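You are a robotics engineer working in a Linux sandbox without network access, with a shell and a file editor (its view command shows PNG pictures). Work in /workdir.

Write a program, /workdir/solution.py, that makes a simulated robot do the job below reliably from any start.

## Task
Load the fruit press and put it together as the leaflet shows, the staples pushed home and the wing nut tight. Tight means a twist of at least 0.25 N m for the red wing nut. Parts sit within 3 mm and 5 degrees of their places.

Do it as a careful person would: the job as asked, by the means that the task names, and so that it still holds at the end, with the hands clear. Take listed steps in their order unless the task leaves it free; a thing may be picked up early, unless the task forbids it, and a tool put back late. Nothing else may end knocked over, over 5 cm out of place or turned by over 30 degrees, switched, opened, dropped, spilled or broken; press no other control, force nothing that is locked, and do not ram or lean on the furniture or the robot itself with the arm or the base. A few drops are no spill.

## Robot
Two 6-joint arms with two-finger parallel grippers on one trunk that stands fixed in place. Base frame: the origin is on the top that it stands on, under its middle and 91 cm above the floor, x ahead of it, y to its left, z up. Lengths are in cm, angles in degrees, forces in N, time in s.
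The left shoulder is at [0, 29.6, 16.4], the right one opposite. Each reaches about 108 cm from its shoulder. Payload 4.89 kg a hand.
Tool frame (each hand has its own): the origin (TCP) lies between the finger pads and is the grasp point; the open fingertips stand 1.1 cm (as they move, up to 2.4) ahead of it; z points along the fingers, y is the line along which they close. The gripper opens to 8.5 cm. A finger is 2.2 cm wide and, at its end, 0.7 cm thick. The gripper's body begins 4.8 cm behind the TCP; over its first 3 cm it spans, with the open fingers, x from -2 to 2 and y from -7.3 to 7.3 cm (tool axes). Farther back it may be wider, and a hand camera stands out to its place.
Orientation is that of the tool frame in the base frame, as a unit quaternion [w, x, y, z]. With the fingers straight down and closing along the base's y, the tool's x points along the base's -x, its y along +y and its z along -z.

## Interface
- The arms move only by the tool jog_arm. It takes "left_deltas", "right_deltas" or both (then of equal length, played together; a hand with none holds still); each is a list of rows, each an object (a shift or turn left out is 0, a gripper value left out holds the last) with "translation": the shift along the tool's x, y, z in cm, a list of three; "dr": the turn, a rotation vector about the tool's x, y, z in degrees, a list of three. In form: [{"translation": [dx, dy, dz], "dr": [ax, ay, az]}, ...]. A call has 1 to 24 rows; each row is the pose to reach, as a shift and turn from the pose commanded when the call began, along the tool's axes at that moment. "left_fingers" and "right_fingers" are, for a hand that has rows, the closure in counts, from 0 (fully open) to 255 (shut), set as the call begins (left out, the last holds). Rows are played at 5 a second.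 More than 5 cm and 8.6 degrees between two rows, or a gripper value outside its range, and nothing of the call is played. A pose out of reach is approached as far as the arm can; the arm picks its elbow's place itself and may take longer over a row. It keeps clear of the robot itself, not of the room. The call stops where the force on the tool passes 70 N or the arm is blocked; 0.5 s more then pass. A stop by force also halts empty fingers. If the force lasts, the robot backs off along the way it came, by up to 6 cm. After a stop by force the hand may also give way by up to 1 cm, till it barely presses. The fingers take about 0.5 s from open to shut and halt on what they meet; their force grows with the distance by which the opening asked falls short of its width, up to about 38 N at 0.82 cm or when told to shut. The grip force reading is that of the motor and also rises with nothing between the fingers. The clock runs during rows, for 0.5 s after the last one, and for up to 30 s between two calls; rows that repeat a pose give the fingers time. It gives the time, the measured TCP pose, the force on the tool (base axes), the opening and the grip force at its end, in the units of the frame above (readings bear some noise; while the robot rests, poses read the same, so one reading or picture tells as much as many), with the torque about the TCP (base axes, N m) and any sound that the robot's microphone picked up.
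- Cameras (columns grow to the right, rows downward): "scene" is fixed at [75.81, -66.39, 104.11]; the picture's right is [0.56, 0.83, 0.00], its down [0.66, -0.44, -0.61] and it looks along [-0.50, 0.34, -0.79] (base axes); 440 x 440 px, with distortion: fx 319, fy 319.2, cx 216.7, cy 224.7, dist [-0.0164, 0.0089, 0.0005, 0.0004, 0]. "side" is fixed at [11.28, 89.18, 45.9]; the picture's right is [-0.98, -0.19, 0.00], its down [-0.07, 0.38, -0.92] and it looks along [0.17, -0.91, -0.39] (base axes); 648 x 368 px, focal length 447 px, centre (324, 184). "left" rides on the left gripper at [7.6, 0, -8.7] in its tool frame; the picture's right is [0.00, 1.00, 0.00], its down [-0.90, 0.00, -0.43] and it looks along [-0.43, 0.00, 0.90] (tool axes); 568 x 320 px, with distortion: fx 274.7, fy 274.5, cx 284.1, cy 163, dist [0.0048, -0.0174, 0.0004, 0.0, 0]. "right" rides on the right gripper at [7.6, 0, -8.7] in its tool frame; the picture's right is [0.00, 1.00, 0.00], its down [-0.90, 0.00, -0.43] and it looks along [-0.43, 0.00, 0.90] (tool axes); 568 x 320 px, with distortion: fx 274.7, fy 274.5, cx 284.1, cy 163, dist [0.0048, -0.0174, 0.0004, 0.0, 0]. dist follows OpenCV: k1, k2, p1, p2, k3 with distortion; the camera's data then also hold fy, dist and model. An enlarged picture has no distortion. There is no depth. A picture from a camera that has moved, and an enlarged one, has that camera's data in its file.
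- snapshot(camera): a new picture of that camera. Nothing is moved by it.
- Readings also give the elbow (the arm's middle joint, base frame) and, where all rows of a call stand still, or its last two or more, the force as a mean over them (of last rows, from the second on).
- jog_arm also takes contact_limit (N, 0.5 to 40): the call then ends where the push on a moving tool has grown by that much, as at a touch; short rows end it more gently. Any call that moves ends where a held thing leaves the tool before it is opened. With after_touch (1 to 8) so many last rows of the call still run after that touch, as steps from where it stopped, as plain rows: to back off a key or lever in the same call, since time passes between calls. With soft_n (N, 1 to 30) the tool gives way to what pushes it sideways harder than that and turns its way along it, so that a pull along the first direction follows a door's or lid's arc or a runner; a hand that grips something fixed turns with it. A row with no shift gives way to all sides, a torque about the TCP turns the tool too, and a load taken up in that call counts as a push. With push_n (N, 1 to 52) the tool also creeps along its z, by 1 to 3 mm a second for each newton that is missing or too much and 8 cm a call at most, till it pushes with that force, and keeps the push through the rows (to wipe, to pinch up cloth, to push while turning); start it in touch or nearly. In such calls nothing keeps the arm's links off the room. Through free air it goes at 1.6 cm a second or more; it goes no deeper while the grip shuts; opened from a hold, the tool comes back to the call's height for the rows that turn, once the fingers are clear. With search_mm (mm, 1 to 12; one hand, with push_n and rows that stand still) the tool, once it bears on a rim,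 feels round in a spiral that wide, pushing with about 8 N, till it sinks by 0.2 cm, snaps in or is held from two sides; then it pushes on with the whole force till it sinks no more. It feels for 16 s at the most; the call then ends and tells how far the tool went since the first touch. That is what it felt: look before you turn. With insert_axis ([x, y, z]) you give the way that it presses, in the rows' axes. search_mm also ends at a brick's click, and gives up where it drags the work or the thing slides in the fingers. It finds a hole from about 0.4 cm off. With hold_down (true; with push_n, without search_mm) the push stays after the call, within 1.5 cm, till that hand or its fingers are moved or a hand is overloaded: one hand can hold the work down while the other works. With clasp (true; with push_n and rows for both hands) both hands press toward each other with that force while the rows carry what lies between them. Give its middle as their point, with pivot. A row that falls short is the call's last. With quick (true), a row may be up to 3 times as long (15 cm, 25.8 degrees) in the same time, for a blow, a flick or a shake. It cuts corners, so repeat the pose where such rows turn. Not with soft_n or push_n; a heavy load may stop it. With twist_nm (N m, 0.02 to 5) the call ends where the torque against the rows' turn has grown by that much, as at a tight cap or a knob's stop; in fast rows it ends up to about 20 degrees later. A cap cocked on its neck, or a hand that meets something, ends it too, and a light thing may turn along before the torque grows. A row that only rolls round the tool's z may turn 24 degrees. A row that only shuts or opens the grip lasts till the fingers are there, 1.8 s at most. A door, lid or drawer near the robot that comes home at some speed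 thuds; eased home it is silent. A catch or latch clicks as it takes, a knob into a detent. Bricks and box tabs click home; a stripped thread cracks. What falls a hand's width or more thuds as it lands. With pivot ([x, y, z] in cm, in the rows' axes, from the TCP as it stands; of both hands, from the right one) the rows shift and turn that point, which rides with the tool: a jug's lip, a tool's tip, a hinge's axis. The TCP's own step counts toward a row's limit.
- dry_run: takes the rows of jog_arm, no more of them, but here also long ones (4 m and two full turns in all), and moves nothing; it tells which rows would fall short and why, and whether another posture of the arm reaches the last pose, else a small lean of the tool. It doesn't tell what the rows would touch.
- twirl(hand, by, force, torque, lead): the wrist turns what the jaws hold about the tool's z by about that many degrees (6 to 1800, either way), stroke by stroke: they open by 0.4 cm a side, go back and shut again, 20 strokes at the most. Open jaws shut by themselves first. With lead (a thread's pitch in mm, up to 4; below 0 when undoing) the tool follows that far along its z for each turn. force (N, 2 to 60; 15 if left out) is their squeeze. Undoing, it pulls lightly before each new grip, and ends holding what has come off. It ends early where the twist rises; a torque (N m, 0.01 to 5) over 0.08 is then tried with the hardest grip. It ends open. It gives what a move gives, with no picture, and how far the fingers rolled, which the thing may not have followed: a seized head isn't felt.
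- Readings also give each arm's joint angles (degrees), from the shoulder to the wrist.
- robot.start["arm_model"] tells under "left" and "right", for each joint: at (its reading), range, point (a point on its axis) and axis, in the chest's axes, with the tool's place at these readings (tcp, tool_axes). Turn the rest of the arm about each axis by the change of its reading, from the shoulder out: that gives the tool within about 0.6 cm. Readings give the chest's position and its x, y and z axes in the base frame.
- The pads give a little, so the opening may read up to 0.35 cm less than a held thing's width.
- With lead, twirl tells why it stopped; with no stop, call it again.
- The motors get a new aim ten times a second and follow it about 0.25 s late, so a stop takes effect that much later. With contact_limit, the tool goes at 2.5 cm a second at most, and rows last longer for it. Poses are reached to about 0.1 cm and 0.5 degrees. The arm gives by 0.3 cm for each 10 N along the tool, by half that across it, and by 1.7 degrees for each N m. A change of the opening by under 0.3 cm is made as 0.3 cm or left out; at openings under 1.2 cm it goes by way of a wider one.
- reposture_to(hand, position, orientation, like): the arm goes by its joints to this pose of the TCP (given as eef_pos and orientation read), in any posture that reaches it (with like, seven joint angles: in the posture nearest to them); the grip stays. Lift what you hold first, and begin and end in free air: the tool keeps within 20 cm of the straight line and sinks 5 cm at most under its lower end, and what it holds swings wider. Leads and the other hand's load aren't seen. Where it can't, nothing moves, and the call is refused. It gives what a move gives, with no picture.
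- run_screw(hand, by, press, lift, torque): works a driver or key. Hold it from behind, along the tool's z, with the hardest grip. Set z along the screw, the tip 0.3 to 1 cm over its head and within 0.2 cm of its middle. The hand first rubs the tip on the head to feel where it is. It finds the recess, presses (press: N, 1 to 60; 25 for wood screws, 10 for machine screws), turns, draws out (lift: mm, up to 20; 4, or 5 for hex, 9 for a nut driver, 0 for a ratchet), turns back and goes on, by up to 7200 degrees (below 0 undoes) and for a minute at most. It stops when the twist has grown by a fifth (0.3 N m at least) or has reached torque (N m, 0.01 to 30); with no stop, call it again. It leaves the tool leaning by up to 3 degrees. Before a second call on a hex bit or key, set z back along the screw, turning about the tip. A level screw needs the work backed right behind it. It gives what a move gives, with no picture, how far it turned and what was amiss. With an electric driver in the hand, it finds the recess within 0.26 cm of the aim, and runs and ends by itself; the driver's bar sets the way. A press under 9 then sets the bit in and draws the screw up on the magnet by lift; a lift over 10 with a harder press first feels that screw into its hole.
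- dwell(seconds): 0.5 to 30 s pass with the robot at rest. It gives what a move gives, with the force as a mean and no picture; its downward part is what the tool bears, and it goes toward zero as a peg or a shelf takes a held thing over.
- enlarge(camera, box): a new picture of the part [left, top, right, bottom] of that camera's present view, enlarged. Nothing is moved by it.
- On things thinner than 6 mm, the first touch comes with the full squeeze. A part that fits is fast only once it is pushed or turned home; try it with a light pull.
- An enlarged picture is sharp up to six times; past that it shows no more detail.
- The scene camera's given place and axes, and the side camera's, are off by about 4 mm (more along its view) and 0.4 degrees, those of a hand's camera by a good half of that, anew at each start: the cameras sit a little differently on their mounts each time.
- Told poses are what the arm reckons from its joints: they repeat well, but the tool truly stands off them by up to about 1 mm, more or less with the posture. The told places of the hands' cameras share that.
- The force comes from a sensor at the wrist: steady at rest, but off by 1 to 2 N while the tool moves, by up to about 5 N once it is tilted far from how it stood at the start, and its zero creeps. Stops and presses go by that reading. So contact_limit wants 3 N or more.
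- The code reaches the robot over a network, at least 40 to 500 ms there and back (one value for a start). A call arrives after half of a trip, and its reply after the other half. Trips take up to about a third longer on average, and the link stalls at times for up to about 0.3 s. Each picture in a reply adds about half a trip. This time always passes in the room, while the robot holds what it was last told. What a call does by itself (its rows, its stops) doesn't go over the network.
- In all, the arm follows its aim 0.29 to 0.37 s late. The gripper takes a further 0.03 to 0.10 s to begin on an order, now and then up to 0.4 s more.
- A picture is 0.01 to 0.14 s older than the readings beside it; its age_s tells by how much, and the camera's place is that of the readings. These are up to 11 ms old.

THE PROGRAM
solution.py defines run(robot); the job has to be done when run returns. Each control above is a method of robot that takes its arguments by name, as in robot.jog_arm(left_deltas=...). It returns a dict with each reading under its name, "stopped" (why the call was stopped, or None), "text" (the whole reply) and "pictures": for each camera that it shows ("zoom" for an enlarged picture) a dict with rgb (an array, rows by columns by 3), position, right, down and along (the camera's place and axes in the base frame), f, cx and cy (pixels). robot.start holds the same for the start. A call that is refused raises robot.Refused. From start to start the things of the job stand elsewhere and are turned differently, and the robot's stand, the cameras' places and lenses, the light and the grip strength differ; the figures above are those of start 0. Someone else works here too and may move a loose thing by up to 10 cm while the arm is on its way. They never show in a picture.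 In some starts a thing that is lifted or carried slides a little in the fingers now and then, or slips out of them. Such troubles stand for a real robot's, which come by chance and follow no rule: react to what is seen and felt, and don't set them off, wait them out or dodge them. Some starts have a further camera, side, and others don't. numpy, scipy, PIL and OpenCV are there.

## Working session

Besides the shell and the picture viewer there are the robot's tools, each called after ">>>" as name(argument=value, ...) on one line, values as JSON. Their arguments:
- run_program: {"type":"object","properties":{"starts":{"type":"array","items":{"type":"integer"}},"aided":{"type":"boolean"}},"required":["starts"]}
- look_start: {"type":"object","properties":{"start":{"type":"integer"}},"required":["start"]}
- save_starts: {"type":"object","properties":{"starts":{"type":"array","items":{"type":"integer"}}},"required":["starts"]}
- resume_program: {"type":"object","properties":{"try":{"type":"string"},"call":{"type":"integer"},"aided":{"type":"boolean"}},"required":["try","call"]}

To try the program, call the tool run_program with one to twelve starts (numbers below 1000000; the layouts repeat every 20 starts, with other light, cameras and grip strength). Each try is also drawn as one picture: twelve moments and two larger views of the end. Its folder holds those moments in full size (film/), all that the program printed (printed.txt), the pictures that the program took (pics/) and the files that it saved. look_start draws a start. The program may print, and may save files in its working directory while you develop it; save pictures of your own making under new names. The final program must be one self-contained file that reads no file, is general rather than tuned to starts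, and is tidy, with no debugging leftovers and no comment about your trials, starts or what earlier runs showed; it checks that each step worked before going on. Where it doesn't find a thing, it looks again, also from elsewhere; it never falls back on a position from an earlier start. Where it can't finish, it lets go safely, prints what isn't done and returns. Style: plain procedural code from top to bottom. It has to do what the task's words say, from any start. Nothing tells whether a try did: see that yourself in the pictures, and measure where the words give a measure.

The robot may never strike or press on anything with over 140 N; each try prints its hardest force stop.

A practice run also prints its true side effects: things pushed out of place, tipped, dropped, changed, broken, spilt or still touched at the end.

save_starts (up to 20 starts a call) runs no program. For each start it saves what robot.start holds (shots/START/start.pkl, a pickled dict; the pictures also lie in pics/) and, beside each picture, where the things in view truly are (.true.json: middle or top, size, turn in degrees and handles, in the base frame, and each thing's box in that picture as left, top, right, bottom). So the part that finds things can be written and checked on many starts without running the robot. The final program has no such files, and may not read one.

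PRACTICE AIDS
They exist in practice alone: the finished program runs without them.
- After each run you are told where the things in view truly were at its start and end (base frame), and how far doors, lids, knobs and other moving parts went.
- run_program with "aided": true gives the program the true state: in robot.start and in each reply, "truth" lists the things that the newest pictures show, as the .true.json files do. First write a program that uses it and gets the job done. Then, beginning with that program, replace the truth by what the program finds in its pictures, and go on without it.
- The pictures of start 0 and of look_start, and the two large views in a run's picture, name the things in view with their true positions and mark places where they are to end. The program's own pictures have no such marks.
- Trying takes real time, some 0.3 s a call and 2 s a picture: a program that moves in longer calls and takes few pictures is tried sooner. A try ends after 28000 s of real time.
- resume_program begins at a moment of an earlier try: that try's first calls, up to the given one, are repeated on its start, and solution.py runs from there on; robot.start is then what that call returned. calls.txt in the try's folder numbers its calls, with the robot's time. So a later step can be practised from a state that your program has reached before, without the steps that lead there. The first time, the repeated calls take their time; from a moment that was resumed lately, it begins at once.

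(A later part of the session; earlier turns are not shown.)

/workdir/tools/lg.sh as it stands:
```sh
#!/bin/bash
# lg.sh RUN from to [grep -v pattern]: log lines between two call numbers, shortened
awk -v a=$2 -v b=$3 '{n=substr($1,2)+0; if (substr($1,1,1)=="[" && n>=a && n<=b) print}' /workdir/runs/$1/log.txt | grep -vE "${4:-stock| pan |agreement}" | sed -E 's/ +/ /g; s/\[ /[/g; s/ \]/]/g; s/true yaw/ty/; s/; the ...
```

```bash
cd /workdir
grep -h SHORT runs/016_*/log.txt | wc -l; for r in 70 40 45; do echo == $r; grep -E "SHORT|barred|travel failed" runs/016_start$r/log.txt | sed -E 's/ +/ /g; s/the arm would meet //; s/time:.*//' | cut -c1-250 | head -24; done
```

```text
73
== 70
[2 2s] SHORT left row 14 (row 14: the robot's body; short by 1.9 cm and 4.0 degrees) [ -40.8 -53.4 122.7 71.5 91.7 -122.1] [-60. -19.9 99.9 79.8 90. -30.1] room 3.0 ['run', 'run', 'build', 'survey', 'survey', 'sweep']
[21 38s] SHORT right row 13 (row 13: the robot's body; short by 1.1 cm and 5.0 degrees) [ -49.3 -52.3 122. 71.5 91.8 -115.6] [-60. -20. 100. 80. 89.9 -30.1] room 3.0 ['run', 'run', 'build', 'survey', 'survey', 'sweep']
[322 702s] travel failed [-160.1 -20. 100. 80. 90. -80.1] [-60. -20. 100. 80. 90. -30.] [56.12 -1.41 -0.02] 
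[375 846s] SHORT left row 6 (row 6: the robot's body; short by 0.5 cm and 1.0 degrees) [ -38.4 -57.6 140.2 90.8 90.5 -156. ] [-60. -20. 100.1 80.1 90. -30.3] room 3.0 ['examine', 'views_around', 'take_viewpoint', 'travel', 'travel']
[377 850s] SHORT left row 5 (row 5: the robot's body; short by 3.1 cm and 8.0 degrees) [ -38.7 -64.3 141.5 92.7 100.9 -159.1] [-60.1 -20.1 100.1 80.1 90. -30.3] room 3.0 ['examine', 'views_around', 'take_viewpoint', 'travel', 'travel']
[379 854s] SHORT left row 12 (row 12: the robot's body; short by 0.4 cm and 1.0 degrees) [ -38.6 -63.8 141.6 91.2 93. -160.2] [-60.1 -20. 100.1 80.2 90. -30.3] room 3.0 ['examine', 'views_around', 'take_viewpoint', 'travel', 'travel']
[380 859s] travel failed [ -28.9 -63.6 138.8 93.1 93.7 -151.7] [ -45.74 -63.26 143.45 89.88 92.45 -165.95] [-1.37 4.1 -5.41] 
[427 982s] SHORT left row 7 (row 7: the robot's body; short by 1.0 cm and 1.0 degrees) [ -38.8 -56.6 139.3 90.6 90.6 -159.2] [-59.8 -20. 100.1 80.4 90.1 -30. ] room 3.0 ['examine', 'views_around', 'take_viewpoint', 'travel', 'travel']
[429 986s] SHORT left row 4 (row 4: the robot's body; short by 1.6 cm and 3.0 degrees) [ -38.3 -58.8 140.2 90.5 91.4 -163.9] [-59.8 -20.1 100.1 80.4 90.1 -30. ] room 3.0 ['examine', 'views_around', 'take_viewpoint', 'travel', 'travel']
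[431 989s] SHORT left row 12 (row 12: the robot's body; short by 1.8 cm and 5.0 degrees) [ -38.1 -61.2 141.3 93.5 87.6 -146.5] [-59.8 -20.1 100.1 80.3 90.1 -30. ] room 2.8 ['examine', 'views_around', 'take_viewpoint', 'travel', 'travel']
[432 994s] travel failed [ -31.8 -59.6 139.9 96.8 84.6 -131.4] [ -45.64 -63.13 143.29 89.86 92.47 -165.84] [-4.82 5.46 -4.09] 
[434 999s] SHORT left row 13 (row 13: the robot's body; short by 1.0 cm and 4.0 degrees) [ -50.1 -52.9 122.1 71.2 91.5 -117.2] [-59.9 -20.1 100.1 80.3 90.1 -30. ] room 3.0 ['run', 'run', 'build', 'survey', 'survey', 'sweep']
[453 1035s] SHORT right row 13 (row 13: the robot's body; short by 1.0 cm and 4.0 degrees) [ -49.5 -52.3 121.9 71.1 91.6 -116.2] [-60.1 -20.1 100. 80. 90. -29.9] room 3.0 ['run', 'run', 'build', 'survey', 'survey', 'sweep']
[482 1119s] SHORT left row 6 (row 6: the robot's body; short by 0.5 cm and 1.0 degrees) [ -38.7 -57.6 140.1 90.9 90.1 -156.3] [-60.2 -20. 100. 80. 89.8 -29.8] room 3.0 ['examine', 'views_around', 'take_viewpoint', 'travel', 'travel']
[484 1124s] SHORT left row 4 (row 4: the robot's body; short by 3.7 cm and 8.0 degrees) [ -40.1 -54.4 141.8 95.7 88.7 -166.6] [-60.2 -20. 100.1 80. 89.8 -29.8] room 3.0 ['examine', 'views_around', 'take_viewpoint', 'travel', 'travel']
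[486 1127s] SHORT left row 3 (row 3: the robot's body; short by 2.8 cm and 4.0 degrees) [ -41.4 -52. 140.1 93.7 92. -162.2] [-60.2 -20. 100. 80. 89.8 -29.8] room 3.0 ['examine', 'views_around', 'take_viewpoint', 'travel', 'travel']
[487 1130s] travel failed [ -35.1 -40. 136.8 99.1 88.6 -160. ] [ -45.5 -63.02 143.34 90. 92.49 -165.71] [-7.4 0.3 -0.39] 
[536 1256s] SHORT left row 6 (row 6: the robot's body; short by 0.5 cm and 1.0 degrees) [ -38.7 -57.9 140.2 90.8 90.3 -156.2] [-60. -19.9 99.9 79.9 90.1 -29.8] room 3.0 ['examine', 'views_around', 'take_viewpoint', 'travel', 'travel']
[538 1260s] SHORT left row 2 (row 2: the robot's body; short by 3.5 cm and 4.0 degrees) [ -39. -55.9 138.1 95. 89.1 -157.2] [-60. -19.9 99.9 79.9 90.1 -29.8] room 3.0 ['examine', 'views_around', 'take_viewpoint', 'travel', 'travel']
[540 1263s] SHORT left row 4 (row 4: the robot's body; short by 2.8 cm and 6.0 degrees) [ -38.6 -59.4 141.2 90.7 91.1 -164.3] [-60. -19.9 99.9 79.9 90.1 -29.9] room 3.0 ['examine', 'views_around', 'take_viewpoint', 'travel', 'travel']
[541 1266s] travel failed [ -24.4 -50.9 136.4 92.6 88.8 -153.7] [ -45.76 -63.31 143.41 89.8 92.45 -165.97] [-4.03 6.62 -3.47] 
[587 1388s] SHORT left row 7 (row 7: the robot's body; short by 3.0 cm and 4.0 degrees) [ -38.8 -58.1 140.1 90.3 90.7 -156.4] [-59.8 -19.7 99.7 79.7 90.3 -29.9] room 3.0 ['examine', 'views_around', 'take_viewpoint', 'travel', 'travel']
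[589 1393s] SHORT left row 2 (row 2: the robot's body; short by 0.9 cm and 1.0 degrees) [ -39.9 -54.5 134.7 89. 88.7 -151.7] [-59.8 -19.7 99.7 79.7 90.3 -29.9] room 3.0 ['examine', 'views_around', 'take_viewpoint', 'travel', 'travel']
[591 1396s] SHORT left row 7 (row 7: the robot's body; short by 2.3 cm and 3.0 degrees) [ -39.5 -55.7 137.9 94.7 88.2 -165.3] [-59.8 -19.7 99.7 79.7 90.3 -29.9] room 3.0 ['examine', 'views_around', 'take_viewpoint', 'travel', 'travel']
== 40
[2 2s] SHORT left row 14 (row 14: the robot's body; short by 1.9 cm and 4.0 degrees) [ -40.7 -53.4 122.2 70.9 91.7 -122.2] [-59.9 -19.9 99.9 79.8 90.1 -30.2] room 3.0 ['run', 'run', 'build', 'survey', 'survey', 'sweep']
[21 35s] SHORT right row 13 (row 13: the robot's body; short by 1.0 cm and 4.0 degrees) [ -49.7 -52.6 122.1 71.4 91.5 -116.3] [-60. -19.9 99.8 79.8 90.1 -30.3] room 3.0 ['run', 'run', 'build', 'survey', 'survey', 'sweep']
[347 714s] barred moon 1 left 66 room 0.6 slant 8
[351 729s] barred moon 1 left 67 room 0.6 slant 8
[357 759s] barred moon 1 left 22 room 0.9 slant 8
[362 791s] barred moon 1 left 23 room 0.9 slant 8
[369 824s] barred moon 1 left 44 room 0.8 slant 8
[373 849s] barred moon 1 left 45 room 0.8 slant 8
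[379 886s] barred moon 1 left 2 room 0.8 slant 8
[381 900s] barred moon 1 left 0 room 0.8 slant 8
[384 920s] barred moon 1 left 1 room 0.8 slant 8
[387 940s] barred moon 1 left 24 room 0.5 slant 8
[388 940s] SHORT right row 7 (row 7: the other arm; short by 1.9 cm and 2.0 degrees) [-64.2 -20.4 100.3 80.1 90.4 -32.1] [ 82.7 31.1 100.8 163.8 116.5 26.9] room -0.3 ['survey', 'survey', 'sweep', 'park', 'travel', 'travel']
[390 943s] SHORT right row 6 (row 6: the other arm; short by 0.5 cm and 1.0 degrees) [-63.8 -21.8 100.5 81.9 91.9 -37.3] [ 82.7 31.1 100.8 163.8 116.5 26.9] room -0.6 ['survey', 'survey', 'sweep', 'park', 'travel', 'travel']
[392 947s] SHORT right row 4 (row 4: the other arm; short by 1.7 cm and 3.0 degrees) [-64.1 -22. 99.2 83.4 86.7 -34.6] [ 82.7 31.1 100.8 163.8 116.5 26.9] room -0.6 ['survey', 'survey', 'sweep', 'park', 'travel', 'travel']
[393 950s] travel failed [-66.6 -22.8 98.3 85.2 84.7 -36.9] [-60. -20. 100. 80. 90. -30.] [ 0.26 3.46 -4.36] 
[393 950s] travel failed [ 82.7 31.1 100.8 163.8 116.5 26.9] [-60. -20. 100. 80. 90. -30.] [22.21 93.63 25.47] 
[394 950s] SHORT right row 1 (row 1: the other arm; short by 1.8 cm and 4.0 degrees) [-64.2 -22. 99. 83.4 86.7 -34.2] [ 82.7 31.1 100.8 163.8 116.5 26.9] room -0.6 ['survey', 'survey', 'sweep', 'park', 'travel', 'travel']
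[396 969s] SHORT right row 6 (row 6: the other arm; short by 1.2 cm and 1.0 degrees) [-64.4 -17.4 98.6 86.1 88.3 -36.8] [ 82.7 31.1 100.8 163.8 116.5 26.9] room 0.1 ['survey', 'survey', 'sweep', 'park', 'travel', 'travel']
[398 972s] SHORT right row 3 (row 3: the other arm; short by 1.8 cm and 3.0 degrees) [-64.2 -20.9 98.2 82.4 87.3 -36.9] [ 82.7 31.1 100.8 163.8 116.5 26.9] room -0.4 ['survey', 'survey', 'sweep', 'park', 'travel', 'travel']
[399 975s] travel failed [-67.2 -21.1 96.6 84. 85.1 -41.4] [-60. -20. 100. 80. 90. -30.] [ 0.43 4.49 -4.51] 
[509 1235s] barred moon 1 left 66 room 0.6 slant 8
[514 1251s] barred moon 1 left 67 room 0.6 slant 8
[518 1277s] barred moon 1 left 22 room 0.8 slant 8
== 45
[2 4s] SHORT left row 15 (row 15: the robot's body; short by 1.7 cm and 4.0 degrees) [ -40.3 -53.1 122.5 71.4 92. -122.1] [-60. -20. 100. 80. 89.9 -29.9] room 3.0 ['run', 'run', 'build', 'survey', 'survey', 'sweep']
[19 40s] SHORT right row 13 (row 13: the robot's body; short by 1.1 cm and 5.0 degrees) [ -50.4 -53. 122.1 71.2 91.6 -116.8] [-60. -19.9 99.9 80.1 90. -30.1] room 3.0 ['run', 'run', 'build', 'survey', 'survey', 'sweep']
[654 1492s] travel failed [ 24.9 -6.6 113.9 107.4 90. 24.9] [ 41.68 8.19 95.58 103.74 89.89 26.55] [-1.51 15.96 2.15] 
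```

```bash
cd /workdir; tools/lg.sh 016_start70 300 385 'stock| pan ' 220; echo; tools/lg.sh 016_start46 295 312 'stock| pan ' 220; echo;  tools/lg.sh 016_start44 500 628 'stock| pan |no place' 220
```

```text
[305 665s] examine staple 2 2 0.78 [22.73 39.62 3.91] yaw 100.4 tilt 0.8 | err [-0.07 0.02 -0.09] ty -81 tilt 0
[314 688s] take staple 2 right 160 tip [0. 0.13 3.83] no 11 tilt 15 open 2.8 room 3.0 slant 0
[318 695s] closed 1.00
[319 695s] held staple 2 1 0.70 gap 1.00 slip [-0.39 0.01 0.43] [0.36 -0.32 0.18] [22.32 39.49 3.61] yaw 99.4 tilt 0.7 | err [-0.48 -0.11 -0.39] ty -80 tilt 1
[320 695s] STOP right the held thing left the tool
[320 698s] PRINT the right hand was stopped lifting the staple 2
[320 698s] fall staple 2 [22.31 39.49 5.63] yaw 99.4 tilt 0.7 | err [-0.39 -0.11 1.63] ty -80 tilt 0
[322 702s] travel failed [-160.1 -20. 100. 80. 90. -80.1] [-60. -20. 100. 80. 90. -30.] [56.12 -1.41 -0.02] time: 702.1 left_eef_pos: [-21.48, 66.21, 38.95] left_orientation: [0.0, -0.643, 0.766, 0.0] left_contact_force:
[370 834s] seat staple 1 0.81 ok off [0.1 0.02 0.85 0.54] [-8.23 -0.07 9.25] [33.95 6.44 11.65] yaw -91.6 tilt 0.5 | err [-0.05 0.04 -0.05] ty -92 tilt 0
[370 834s] === state staple 2
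[375 846s] SHORT left row 6 (row 6: the arm would meet the robot's body; short by 0.5 cm and 1.0 degrees) [-38.4 -57.6 140.2 90.8 90.5 -156.] [-60. -20. 100.1 80.1 90. -30.3] room 3.0 ['examine', 'views_around', 'take_vi
[377 850s] SHORT left row 5 (row 5: the arm would meet the robot's body; short by 3.1 cm and 8.0 degrees) [-38.7 -64.3 141.5 92.7 100.9 -159.1] [-60.1 -20.1 100.1 80.1 90. -30.3] room 3.0 ['examine', 'views_around', 'tak
[379 854s] SHORT left row 12 (row 12: the arm would meet the robot's body; short by 0.4 cm and 1.0 degrees) [-38.6 -63.8 141.6 91.2 93. -160.2] [-60.1 -20. 100.1 80.2 90. -30.3] room 3.0 ['examine', 'views_around', 'take
[380 859s] travel failed [-28.9 -63.6 138.8 93.1 93.7 -151.7] [-45.74 -63.26 143.45 89.88 92.45 -165.95] [-1.37 4.1 -5.41] time: 858.9 left_eef_pos: [26.42, 39.73, 25.45] left_orientation: [-0.033, 0.864, 0.477, 0.156] l
[380 859s] PRINT the left arm fell short

[297 647s] examine staple 2 2 0.83 [19.71 44.04 3.97] yaw -87.1 tilt 0.5 | err [0.01 -0.06 -0.03] ty -86 tilt 0
[301 655s] take staple 2 left 60 tip [0. -0.29 4.18] no 2 tilt 35 open 2.8 room 2.3 slant 4
[305 662s] closed 1.01
[306 662s] held staple 2 1 0.70 gap 1.01 slip [-0.03 0.07 0.13] [0.1 0.33 -0.17] [19.59 44.03 3.9] yaw -87.2 tilt 0.7 | err [-0.11 -0.07 -0.1] ty -87 tilt 0
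[307 662s] STOP left the held thing left the tool
[307 665s] PRINT the left hand was stopped lifting the staple 2
[307 665s] fall staple 2 [19.64 44.04 5.9] yaw -87.2 tilt 0.7 | err [-0.16 -0.06 1.9] ty -86 tilt 0

[506 1062s] examine block 1 2 0.86 [30.65 45.24 1.04] yaw 108.0 tilt 179.6 | err [-0.05 0.04 -0.06] ty 103 tilt 90
[508 1068s] take block 1 left 60 tip [-0. -2.3 1.86] no 296 tilt 10 open 4.0 room 3.0 slant 0
[512 1077s] closed 2.40
[513 1078s] PRINT the block 1 lies on another side than it seemed
[515 1083s] === state block 1
[519 1091s] examine block 1 2 0.84 [30.55 45.36 1.07] yaw 103.8 tilt 88.3 | err [-0.15 0.06 -0.03] ty 103 tilt 90
[519 1091s] detour block 1 None
[519 1091s] passing block 1 left 176 (28, array([47.93, 16.53, 22.47]), array([-0.44, -0.84, -0.32]), array([0.24, 0.26, -0.93]))
[522 1102s] take block 1 left 60 tip [-0.56 -2.3 1.2] no 176 tilt 9 open 4.2 room 3.0 slant 0
[526 1111s] closed 2.43
[527 1111s] held block 1 1 0.69 gap 2.43 slip [0.11 0.05 -0.09] [0.2 0.12 -0.22] [30.48 45.41 1.15] yaw 103.4 tilt 91.7 | err [-0.12 0.01 0.05] ty -77 tilt 90
[530 1118s] held block 1 1 0.70 gap 2.43 slip [0.11 0.09 -0.03] [0.31 -0.36 -0.34] [30.49 45.34 12.09] yaw 104.0 tilt 91.6 | err [-0.11 0.04 -0.01] ty -78 tilt 90
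[530 1118s] passing block 1 left 176 (28, array([47.93, 16.53, 22.47]), array([-0.44, -0.84, -0.32]), array([0.24, 0.26, -0.93]))
[534 1127s] held block 1 1 0.71 gap 2.40 slip [0.07 0.09 0.04] [0.32 -0.56 -0.39] [47.95 16.42 22.42] yaw 73.3 tilt 18.9 | err [-0.05 -0.08 -0.18] ty 72 tilt 162
[540 1137s] held block 1 2 0.83 gap 2.40 slip [0.07 0.1 0.01] [0.4 0.52 -0.46] [47.94 16.51 22.44] yaw 72.3 tilt 18.9 | err [-0.06 0.01 -0.16] ty 72 tilt 162
[542 1145s] closed 2.19
[545 1150s] held block 1 1 0.75 gap 2.19 slip [-0.01 -0.07 0.07] [0.05 -0.8 0.28] [47.98 16.51 22.4] yaw 72.1 tilt 19.0 | err [-0.02 0.01 -0.1] ty 72 tilt 161
[555 1169s] held block 1 2 0.76 gap 2.19 slip [0.03 -0.01 -0.05] [0.35 -0.91 0.1] [37.32 0.6 22.86] yaw -85.1 tilt 0.1 | err [0.02 0. 0.06] ty -85 tilt 180
[561 1177s] held block 1 2 0.74 gap 2.19 slip [0.04 -0.03 0.02] [0.33 -1.08 -0.05] [37.46 0.64 14.41] yaw -85.5 tilt 0.1 | err [0.06 0.04 0.01] ty -86 tilt 180
[564 1184s] touch 0.02 [-0.8 -0.9 1.]
[566 1184s] held block 1 2 0.71 gap 2.19 slip [0.05 -0.02 0.05] [0.2 -1.27 0.13] [37.54 0.12 13.18] yaw -85.7 tilt 0.2 | err [0.04 0.02 -0.12] ty -86 tilt 180
[566 1184s] seat block 1 0.71 ok off [0.02 0.02 0.36 0.21] [-2.31 -0.02 11.98] [37.54 0.12 13.18] yaw -85.7 tilt 0.2 | err [0.04 0.02 -0.12] ty -86 tilt 180
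[572 1190s] seat block 1 0.77 ok off [0.04 0.07 0.29 1.98] [-2.25 -0.01 11.94] [37.57 0.1 13.13] yaw -85.6 tilt 2.0 | err [0.07 0. -0.07] ty -86 tilt 180
[574 1197s] === state block 2
[583 1219s] examine block 2 2 0.81 [15.56 32.88 1.82] yaw -16.9 tilt 167.9 | err [-0.14 0.08 -0.08] ty 44 tilt 12
[590 1239s] take block 2 right 160 tip [-0. -2.3 1.86] no 297 tilt 11 open 4.0 room 1.9 slant 0
[594 1248s] closed 2.19
[595 1248s] held block 2 1 0.73 gap 2.19 slip [0.09 -0.01 0.04] [-0.16 -0.23 -0.34] [15.68 32.84 1.76] yaw -17.8 tilt 168.3 | err [-0.02 -0.06 -0.14] ty 44 tilt 12
[598 1255s] held block 2 1 0.59 gap 2.19 slip [1.94 -0.08 0.42] [0.33 -82.39 -0.39] [16.82 30.97 16.67] yaw -148.9 tilt 103.1 | err [0.42 -1.73 5.07] ty 44 tilt 43
[610 1279s] held block 2 2 0.65 gap 2.19 slip [2.11 -0.12 1.01] [0.67 -100.38 -0.64] [38.23 -4.97 23.61] yaw -86.6 tilt 162.1 | err [-4.47 -0.27 3.51] ty 94 tilt 119
[610 1279s] PRINT the block 2 has turned too far in the fingers
[611 1279s] held block 2 1 0.65 gap 2.19 slip [2.06 -0.13 0.65] [0.56 -92.53 -0.66] [38.02 -4.97 23.25] yaw -86.2 tilt 170.0 | err [-4.68 -0.27 3.15] ty 94 tilt 119
[612 1279s] held block 2 1 0.65 gap 2.19 slip [2.09 -0.13 0.61] [0.48 -92.63 -0.58] [37.99 -4.97 23.29] yaw -86.0 tilt 169.9 | err [-4.71 -0.27 3.19] ty 94 tilt 119
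[613 1279s] held block 2 1 0.65 gap 2.19 slip [2.1 -0.13 0.59] [0.4 -92.72 -0.49] [37.97 -4.97 23.31] yaw -85.8 tilt 169.8 | err [-4.73 -0.27 3.21] ty 94 tilt 119
[614 1279s] held block 2 1 0.66 gap 2.19 slip [2.16 -0.12 0.92] [0.44 -100.51 -0.43] [38.17 -4.96 23.68] yaw -86.1 tilt 162.0 | err [-4.53 -0.26 3.58] ty 94 tilt 119
[615 1279s] held block 2 1 0.66 gap 2.19 slip [2.17 -0.12 0.9] [0.49 -100.55 -0.44] [38.15 -4.97 23.71] yaw -86.3 tilt 161.9 | err [-4.55 -0.27 3.61] ty 94 tilt 119
[616 1279s] held block 2 1 0.65 gap 2.19 slip [2.39 -0.09 0.5] [0.51 -100.51 -0.36] [37.83 -5.01 24.03] yaw -86.6 tilt 162.0 | err [-4.87 -0.31 3.93] ty 94 tilt 119
[617 1279s] held block 2 1 0.66 gap 2.19 slip [2.35 -0.08 0.56] [0.52 -100.26 -0.34] [37.89 -5.02 23.96] yaw -86.7 tilt 162.2 | err [-4.81 -0.32 3.86] ty 94 tilt 119
[618 1279s] held block 2 1 0.66 gap 2.19 slip [2.33 -0.09 0.59] [0.57 -100.18 -0.4] [37.91 -5.02 23.93] yaw -86.8 tilt 162.3 | err [-4.79 -0.32 3.83] ty 94 tilt 119
[619 1279s] held block 2 1 0.66 gap 2.19 slip [2.32 -0.09 0.61] [0.62 -100.13 -0.45] [37.93 -5.02 23.91] yaw -86.9 tilt 162.4 | err [-4.77 -0.32 3.81] ty 94 tilt 119
[620 1279s] STOP right the force on the tool changed by as much as F [2.1, 1.3, 0.5] T [-0.02, -0.04, -0.21] gap 2.19
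[620 1295s] touch 18.28 [2.1 1.3 0.5]
[628 1321s] PRINT not done: block, plate, washer, nut
[628 1321s] cpu 220 rss 291
```

```bash
cd /workdir; ls; ls src tools; wc -l src/*; ls runs | tail -30
```

```text
__pycache__
log.txt
pics
runs
shots
solution.py
src
start0
tools
v
src:
10_geometry.py
20_shapes.py
30_robot.py
40_vision.py
45_finding.py
50_motion.py
55_looking.py
60_planning.py
70_handling.py
80_job.py

tools:
ba.py
build.py
debug.py
dev.py
dims.json
j.py
kin_test.py
lg.sh
lib0.py
lib1.py
measure.py
mk.sh
mont.py
names.py
p_dry.py
show.py
sub.py
t_plan.py
t_rel.py
t_rel_sum.py
t_stock.py
t_why.py
    56 src/10_geometry.py
   166 src/20_shapes.py
   122 src/30_robot.py
   166 src/40_vision.py
   124 src/45_finding.py
   220 src/50_motion.py
   292 src/55_looking.py
   304 src/60_planning.py
   347 src/70_handling.py
   211 src/80_job.py
  2008 total
010_start23
010_start26
010_start31
011_start20
011_start24
011_start26
011_start31
011_start37
011_start39
012_start55
012_start56
012_start58
013_start45
013_start46
013_start47
013_start48
013_start49
013_start50
013_start53
013_start59
014_start46
015_start41
016_start34
016_start38
016_start40
016_start44
016_start45
016_start46
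016_start59
016_start70
```

```bash
cd /workdir; cat src/10_geometry.py src/30_robot.py
```

```text
"""Loads the fruit press and puts it together in the order of its leaflet.

Lengths are in cm, angles in degrees, forces in N; poses are 4 x 4 matrices in the base frame.
The press frame has its origin under the spindle, x along the basket's seam and the spout at -y.
"""
import cv2
import numpy as np
from numpy.linalg import inv, norm
from scipy.spatial.transform import Rotation


# ---------------------------------------------------------------- poses

def frame(axes=np.eye(3), origin=(0, 0, 0)):
    pose = np.eye(4)
    pose[:3, :3], pose[:3, 3] = axes, origin
    return pose


def shift(x=0.0, y=0.0, z=0.0):
    return frame(origin=(x, y, z))


def turn(x=0.0, y=0.0, z=0.0):
    """The pose that is turned by this rotation vector."""
    return frame(cv2.Rodrigues(np.radians([x, y, z]).astype(float))[0])


def rotation_vector(pose):
    return Rotation.from_matrix(pose[:3, :3]).as_rotvec(degrees=True)


def moved(pose, points):
    return np.asarray(points, float) @ pose[:3, :3].T + pose[:3, 3]


def unit(vectors):
    return vectors / (norm(vectors, axis=-1, keepdims=True) + 1e-9)


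def yaw_of(pose):
    return np.degrees(np.arctan2(pose[1, 0] - pose[0, 1], pose[0, 0] + pose[1, 1]))


def tilt_of(pose):
    return np.degrees(np.arccos(np.clip(pose[2, 2], -1, 1)))


def wrapped(angle, period=360.0):
    return (angle + period / 2) % period - period / 2


def turned_about(pose, point, vector):
    """The pose after a turn by a rotation vector (base axes) about a point."""
    return shift(*point) @ turn(*vector) @ shift(*-np.asarray(point)) @ pose


# ---------------------------------------------------------------- the robot's body

SIDE = {'left': -1, 'right': 1}
OTHER = {'left': 'right', 'right': 'left'}
SHOULDER = {}
JOINT_RANGE = np.array([[-168, -90, 12, -62, 20, -172], [168, 108, 161, 268, 160, 172]])
ELBOW_FOLDED = 158.3
OPEN = 8.53
DOWN = turn(y=180)
CAMERA = frame(np.array([[0, 1, 0], [-0.9028, 0, -0.43], [-0.43, 0, 0.9028]]).T, (7.6, 0, -8.68))
GRIPPERS = {}


def joints_for(hand, tool):
    """The joint angles that give this pose with the elbow up, or None."""
    side, pointing = SIDE[hand], tool[:3, 2]
    wrist = tool[:3, 3] - 24.2 * pointing - SHOULDER[hand]
    if np.hypot(*wrist[:2]) < 15:
        return None
    heading = np.arctan2(wrist[1], wrist[0]) - np.arcsin(side * 13.4 / np.hypot(*wrist[:2]))
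    ahead, leftward = np.array([np.cos(heading), np.sin(heading), 0]), np.array([-np.sin(heading), np.cos(heading), 0])
    link = unit(np.cross(pointing, leftward))
    out, up = (wrist - 10 * link) @ ahead, wrist[2] - 10 * link[2]
    cosine = (out ** 2 + up ** 2 - 42.5 ** 2 - 39.2 ** 2) / (2 * 42.5 * 39.2)
    if abs(cosine) > 1:
        return None
    elbow = np.arccos(cosine)
    lift = np.arctan2(out, up) - np.arctan2(39.2 * np.sin(elbow), 42.5 + 39.2 * cosine)
    return np.degrees([side * heading, lift, elbow, lift + elbow + np.pi / 2 - np.arctan2(link @ ahead, link[2]),
                       np.pi / 2 - side * np.arcsin(pointing @ leftward),
                       -side * np.arctan2(-link @ tool[:3, 1], -link @ tool[:3, 0])])


def allowed(joints, spare=0):
    return joints is not None and (joints > JOINT_RANGE[0] + spare).all() and (joints < JOINT_RANGE[1] - spare).all()


def link_poses(hand, joints):
    side = SIDE[hand]
    column = shift(*SHOULDER[hand]) @ turn(z=side * joints[0])
    upper = column @ turn(y=joints[1])
    fore = upper @ shift(z=42.5) @ turn(y=joints[2])
    wrist = fore @ shift(z=39.2) @ turn(y=-joints[3])
    tool = wrist @ shift(10, 13.4 * side) @ turn(x=side * (90 - joints[4])) @ shift(z=-24.2) @ turn(z=-side * joints[5]) @ DOWN
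    return column, upper, fore, wrist, tool


def arm_balls(hand, joints):
    """Balls (x, y, z, radius) that fill the arm: its base and upper arm, its forearm, and its wrist."""
    side = SIDE[hand]
    column, upper, fore, wrist, tool = link_poses(hand, joints)

    def balls(pose, radius, points):
        return np.c_[moved(pose, points), np.full(len(points), radius)]

    inner = [balls(column, 7.6, [(0, 0, -16)]), balls(column, 6.2, [(0, 0, -10), (0, 0, -6), (0, 0, -2), (0, 0, 2)]),
             balls(upper, 6.3, [(0, side * y, z) for y in (7, 11, 15) for z in (0, 42.5)]),
             balls(upper, 5.4, [(0, side * 13.8, z) for z in np.arange(4, 41, 4)])]
    middle = [balls(fore, 6.0, [(0, side, 0)]), balls(fore, 4.2, [(0, side * 0.7, z) for z in np.arange(4, 40, 3.5)])]
    outer = [balls(wrist, 4.3, [(0, -side, 0), (0, side * 6, 0), (-1, side * 13.4, 0), (4, side * 13.4, 0)]),
             balls(tool, 4.3, [(0, 0, z) for z in (-26, -22, -18, -15)])]
    return np.vstack(inner), np.vstack(middle), np.vstack(outer)


def fingertip(gap):
    """How far the fingertips stand ahead of the TCP at this opening."""
    return np.sqrt(5.71 ** 2 - (gap / 2 - 0.5) ** 2) - 3.26


def gripper_shape(gap):
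    key = round(float(min(gap, OPEN)), 1)
    if key not in GRIPPERS:
        pad, tip, angle = key / 2, fingertip(key), 0.8 * (1 - key / OPEN)
        knuckle_y, knuckle_z = 3.2 + 3.3 * np.cos(angle) + 0.37 * np.sin(angle), 3.3 * np.sin(angle) - 0.37 * np.cos(angle) - 8.4
        finger = [(pad, tip), (pad + 0.7, tip), (pad + 1.25, tip - 1.1), (pad + 1.4, tip - 3.8), (pad, tip - 3.8)]
        links = [(pad, tip - 3.9), (pad + 1.5, tip - 3.8), (pad + 3.1, tip - 4.3), (knuckle_y + 0.7, knuckle_z + 0.3),
                 (knuckle_y + 0.5, knuckle_z - 0.8), (3.2, -9.0)]
        knee = [(pad + 0.1, tip - 4.6), (pad + 1.3, tip - 5.3), (1.9, -8.0), (0.6, -7.4)]
        pieces = [prism(rectangle(-2, 2, -2.4, 2.4), -9.8, -4.8, 0.8), prism(arc(4.0, count=12), -14.2, -9.4, 1.0),
                  prism(rectangle(-5.7, -2, -1.8, 1.8), -11.6, -7.6, 0.8)]
        for outline, width in ((finger, 1.1), (links, 1.45), (knee, 1.95)):
            for mirror in (1, -1):
                hull = cv2.convexHull(np.float32(outline) * np.float32([mirror, 1]))[:, 0].astype(float)
                pieces.append(placed(ACROSS_X, prism(hull, -width, width, 0.5)))
        GRIPPERS[key] = joined(*pieces, prism(rectangle(6.5, 10.3, -2.3, 2.3), -12.4, -7.9, 0.8))
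    return GRIPPERS[key]


def distance_to(shape, pose, points, radii=0.0, limit=3.0):
    """The least distance from a shape to balls or points, counted up to a limit."""
    local, radii = moved(inv(pose), points), np.broadcast_to(radii, len(points))
    near = norm(local - shape['middle'], axis=1) < shape['reach'] + limit + radii
    if not near.any():
        return limit
    return min(limit, *[(depth_outside(planes, local[near]) - radii[near]).min() for planes in shape['solids']])


def distance_between(shape, pose, things, limit=3.0):
    """The least distance from a shape to other things, given as pairs of shape and pose."""
    points, middle, least = moved(pose, shape['edges'][:, :3]), moved(pose, shape['middle']), limit
    for other, place in things:
        if norm(moved(place, other['middle']) - middle) < shape['reach'] + other['reach'] + least:
            least = distance_to(other, place, points, limit=least)
            least = distance_to(shape, pose, moved(place, other['edges'][:, :3]), limit=least)
    return least


def ball_distance(first, second):
    return (norm(first[:, None, :3] - second[:, :3], axis=2) - first[:, None, 3] - second[:, 3]).min()


def body_room(hand, joints, gap, other_joints, other_gap=OPEN):
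    """How far this arm keeps from itself and from the other arm; negative where its joints don't allow it."""
    if not allowed(joints):
        return -9.0
    inner, middle, outer = arm_balls(hand, joints)
    others, other_hand = np.vstack(arm_balls(OTHER[hand], other_joints)), (gripper_shape(other_gap), link_poses(OTHER[hand], other_joints)[4])
    moving, around, tool = np.vstack([middle, outer, inner[-10:]]), np.vstack([inner, middle, others]), link_poses(hand, joints)[4]
    return min((ELBOW_FOLDED - joints[2]) / 2, ball_distance(outer, inner), ball_distance(moving, others) - 1,
               distance_to(*other_hand, moving[:, :3], moving[:, 3] + 1), distance_to(gripper_shape(gap), tool, around[:, :3], around[:, 3]),
               distance_between(gripper_shape(gap), tool, [other_hand]))
```

```bash
cd /workdir; cat src/50_motion.py
```

```text
# ---------------------------------------------------------------- moving

READING = {}
THINGS = {}
HELD = {}
POLE = joined(prism(arc(4.6, count=10), 0, 7.5, 1.5), prism(rectangle(-8, 8.2, -2.8, 2.8), 7, 10.5, 1.0),
              placed(shift(0, 0, 9) @ turn(y=-14), prism(arc(2.6, count=8), 0, 70, 2.0)))
LOW_AIR = joined(prism(rectangle(14, 90, -62, 62), 0, 8.0, 50))


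class Trouble(Exception):
    """A step didn't go as it should; it may be tried again after a new look round."""


class Setback(Trouble):
    """A step has to be done again, but all is known."""


def noted(reply):
    READING.update({key: value for key, value in reply.items() if key != 'pictures'})
    for hand, held in HELD.items():
        THINGS[held['name']]['pose'] = tool_pose(hand) @ held['pose']
    return reply


def tool_pose(hand):
    w, x, y, z = READING[hand + '_orientation']
    return frame(Rotation.from_quat([x, y, z, w]).as_matrix(), READING[hand + '_eef_pos'])


def joints_now(hand):
    return np.delete(np.array(READING[hand + '_joint angles'], float), 2)


def gap_now(hand):
    return float(np.clip(READING[hand + '_finger_gap'], 0, OPEN))


def obstacles(left_out=None):
    """Shapes and poses of all things but one."""
    return [(POLE, np.eye(4))] + [(SHAPES[thing['kind']], thing['pose']) for name, thing in THINGS.items() if name != left_out]


def solids_of(things):
    return [planes @ inv(pose) for shape, pose in things for planes in shape['solids']]


def hand_room(tool, gap, things, load=None):
    """How far the gripper and its load (shape and pose in the tool frame) keep from the table and the things."""
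    room = 3.0
    for shape, pose in [(gripper_shape(gap), tool)] + ([(load[0], tool @ load[1])] if load else []):
        room = min(moved(pose, shape['edges'][:, :3])[:, 2].min(), distance_between(shape, pose, things, room))
    return room


def arm_room(hand, joints, gap, things, other_joints, load=None, other_gap=OPEN):
    """How far the arm keeps from the table and the things, and arm and load from the robot itself."""
    room = body_room(hand, joints, gap, other_joints, other_gap)
    if room < 0:
        return room
    balls = np.vstack(arm_balls(hand, joints)[1:])
    if load:
        own = np.vstack([arm_balls(hand, joints)[0], *arm_balls(OTHER[hand], other_joints)])
        pose, other_hand = link_poses(hand, joints)[4] @ load[1], (gripper_shape(other_gap), link_poses(OTHER[hand], other_joints)[4])
        room = distance_between(load[0], pose, [other_hand], distance_to(load[0], pose, own[:, :3], own[:, 3], room))
    return min(room, (balls[:, 2] - balls[:, 3]).min(),
               *[distance_to(shape, pose, balls[:, :3], balls[:, 3], room) for shape, pose in things])


def room_at(hand, joints, gap, things, load=None):
    room = arm_room(hand, joints, gap, things, joints_now(OTHER[hand]), load, gap_now(OTHER[hand]))
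    return min(room, hand_room(link_poses(hand, joints)[4], gap, things, load))


def load_of(hand):
    return (SHAPES[THINGS[HELD[hand]['name']]['kind']], HELD[hand]['pose']) if hand in HELD else None


def line(start, end, step=4.5, angle=8.0):
    """Poses along the straight way from one pose to another."""
    way, vector = end[:3, 3] - start[:3, 3], rotation_vector(inv(start) @ end)
    count = int(max(1, np.ceil(norm(way) / step), np.ceil(norm(vector) / angle)))
    return [shift(*way * part) @ start @ turn(*vector * part) for part in np.arange(1, count + 1) / count]


def rows_for(base, poses):
    steps = [inv(base) @ pose for pose in poses]
    return [{'translation': step[:3, 3].tolist(), 'dr': rotation_vector(step).tolist()} for step in steps]


def in_reach(robot, hand, poses):
    return 'fall short' not in robot.dry_run(**{hand + '_deltas': rows_for(tool_pose(hand), poses)})['text']


def play(robot, hand, poses, gap=None, **options):
    """Takes the tool through the poses; gives the reason for a stop, or None."""
    if gap is not None:
        options[hand + '_fingers'] = int(np.clip(round(255 * (1 - gap / OPEN)), 0, 255))
    poses = [tool_pose(hand), *poses]
    for first in range(1, len(poses), 20):
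        options[hand + '_deltas'] = rows_for(poses[first - 1], poses[first:first + 20])
        reply = noted(robot.jog_arm(**options))
        if reply['stopped'] or any('out of reach' in key for key in reply):
            return reply['stopped'] or 'out of reach'
    return None


def glide(robot, hand, goal, step=3.0, **options):
    return play(robot, hand, line(tool_pose(hand), goal, step) + [goal], **options)


def set_fingers(robot, hand, gap):
    play(robot, hand, [tool_pose(hand)] * 3, gap)
    return gap_now(hand)


def joint_way(hand, stations):
    """Joint angles along straight joint moves through the stations, close enough to serve as rows."""
    fine = [a + (b - a) * part for a, b in zip(stations, stations[1:])
            for part in np.linspace(0, 1, int(np.abs(b - a).max() / 0.7) + 2)[1:]]
    way, last, before = [], link_poses(hand, stations[0])[4], stations[0]
    for joints in fine:
        if len(line(last, link_poses(hand, joints)[4], 4.6, 8.0)) > 1 or np.abs(joints - (way or stations[:1])[-1]).max() > 12:
            way.append(before)
            last = link_poses(hand, before)[4]
        before = joints
    return way + [stations[-1]]


def searched_way(first, last, clear, passable):
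    """Joint stations from first to last, found by growing a tree of clear moves from either end, or None."""
    dice, trees = np.random.default_rng(int(READING['time'])), [[[first]], [[last]]]
    for attempt in range(500):
        tree = trees[attempt % 2]
        via = tree[dice.integers(len(tree))][-1] + dice.normal(size=6) * (25, 14, 14, 18, 12, 35) * dice.uniform(0.3, 1.3)
        if link_poses('left', via)[4][2, 2] > 0.2 or not clear(via):
            continue
        ways = []
        for tree in trees:
            nearest = sorted(tree, key=lambda way: norm((way[-1] - via) * (1, 1, 1, 0.5, 0.5, 0.2)))[:2]
            ways.append(next((way + [via] for way in nearest if passable([way[-1], via])), None))
            tree += ways[-1:] if ways[-1] else []
        if all(ways):
            return ways[0] + ways[1][-2::-1]
    return None


def route(hand, goal, gap, search=False, unusual=False):
    """Poses that take the hand to the goal clear of everything and above all that is loose, or None.

    With search, it looks further when the usual ways are barred; with unusual, it leaves those out.
    """
    start, things, load = tool_pose(hand), obstacles(HELD.get(hand, {}).get('name')) + [(LOW_AIR, np.eye(4))], load_of(hand)
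    first, last = joints_now(hand), joints_for(hand, goal)
    if last is None:
        return None
    ends = [(pose[:3, 3], room_at(hand, joints, gap, things, load)) for pose, joints in ((start, first), (goal, last))]

    def raised(pose, height):
        return joints_for(hand, shift(z=max(0, height - pose[2, 3])) @ pose)

    def clear(joints):
        point = link_poses(hand, joints)[4][:3, 3]
        needed = min(2.0, *[room - 0.15 + 0.15 * norm(point - end) for end, room in ends])
        return room_at(hand, joints, gap, things, load) >= needed

    def passable(stations):
        way = joint_way(hand, stations)
        return all(clear(joints) for joints in way[2::4] + way[::4] + way[1::2])

    detours = [[]] + [[raised(start, height), raised(goal, height)] for height in (18, 24, 30, 36, 43)]
    for height in (32, 42):
        hub = np.array([(first[0] + last[0]) / 2, -5, 88 - height / 2, 83 - height / 2, 90, (first[5] + last[5]) / 2])
        detours.append([raised(start, height), hub, raised(goal, height)])
        detours.append([raised(start, height), np.r_[first[0], hub[1:]], np.r_[last[0], hub[1:]], raised(goal, height)])
    ways = ([first, *detour, last] for detour in detours if not unusual and all(joints is not None for joints in detour))
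    stations = next(filter(passable, ways), None) or (search and searched_way(first, last, clear, passable))
    return [link_poses(hand, joints)[4] for joints in joint_way(hand, stations)] if stations else None


def travel(robot, hand, goal, gap=None):
    """Moves the hand through free air; where it is halted, it backs up a little and takes another way."""
    for attempt in range(3):
        poses = route(hand, goal, gap or gap_now(hand), True, attempt > 0)
        if poses is None:
            raise Trouble('there is no clear way for the %s arm' % hand)
        poses.insert(0, tool_pose(hand))
        stopped = play(robot, hand, poses[1:] + poses[-1:], gap)
        if stopped and stopped != 'out of reach':
            break
        if stopped:
            nearest = min(range(len(poses)), key=lambda row: len(line(tool_pose(hand), poses[row], 0.2, 0.5)))
            glide(robot, hand, poses[max(nearest - 1, 0)])
            continue
        for _ in range(3):
            if norm((goal - tool_pose(hand))[:3, 3]) > 0.15:
                noted(robot.dwell(seconds=0.5))
                glide(robot, hand, goal)
        if norm((goal - tool_pose(hand))[:3, 3]) < 0.6:
            return
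    raise Trouble('the %s arm fell short' % hand)


def parked_joints(heading):
    return np.array([-heading, -20, 100, 80, 90, -heading / 2])


def parked_pose(hand, heading):
    return link_poses(hand, parked_joints(heading))[4]


def park(robot, hand, heading=60):
    """Takes an arm out of the way; the other one first, if that bars it."""
    if np.abs(joints_now(hand) - parked_joints(heading))[:3].max() > 3:
        try:
            travel(robot, hand, parked_pose(hand, heading))
        except Trouble:
            travel(robot, OTHER[hand], parked_pose(OTHER[hand], 60))
            travel(robot, hand, parked_pose(hand, heading))
```

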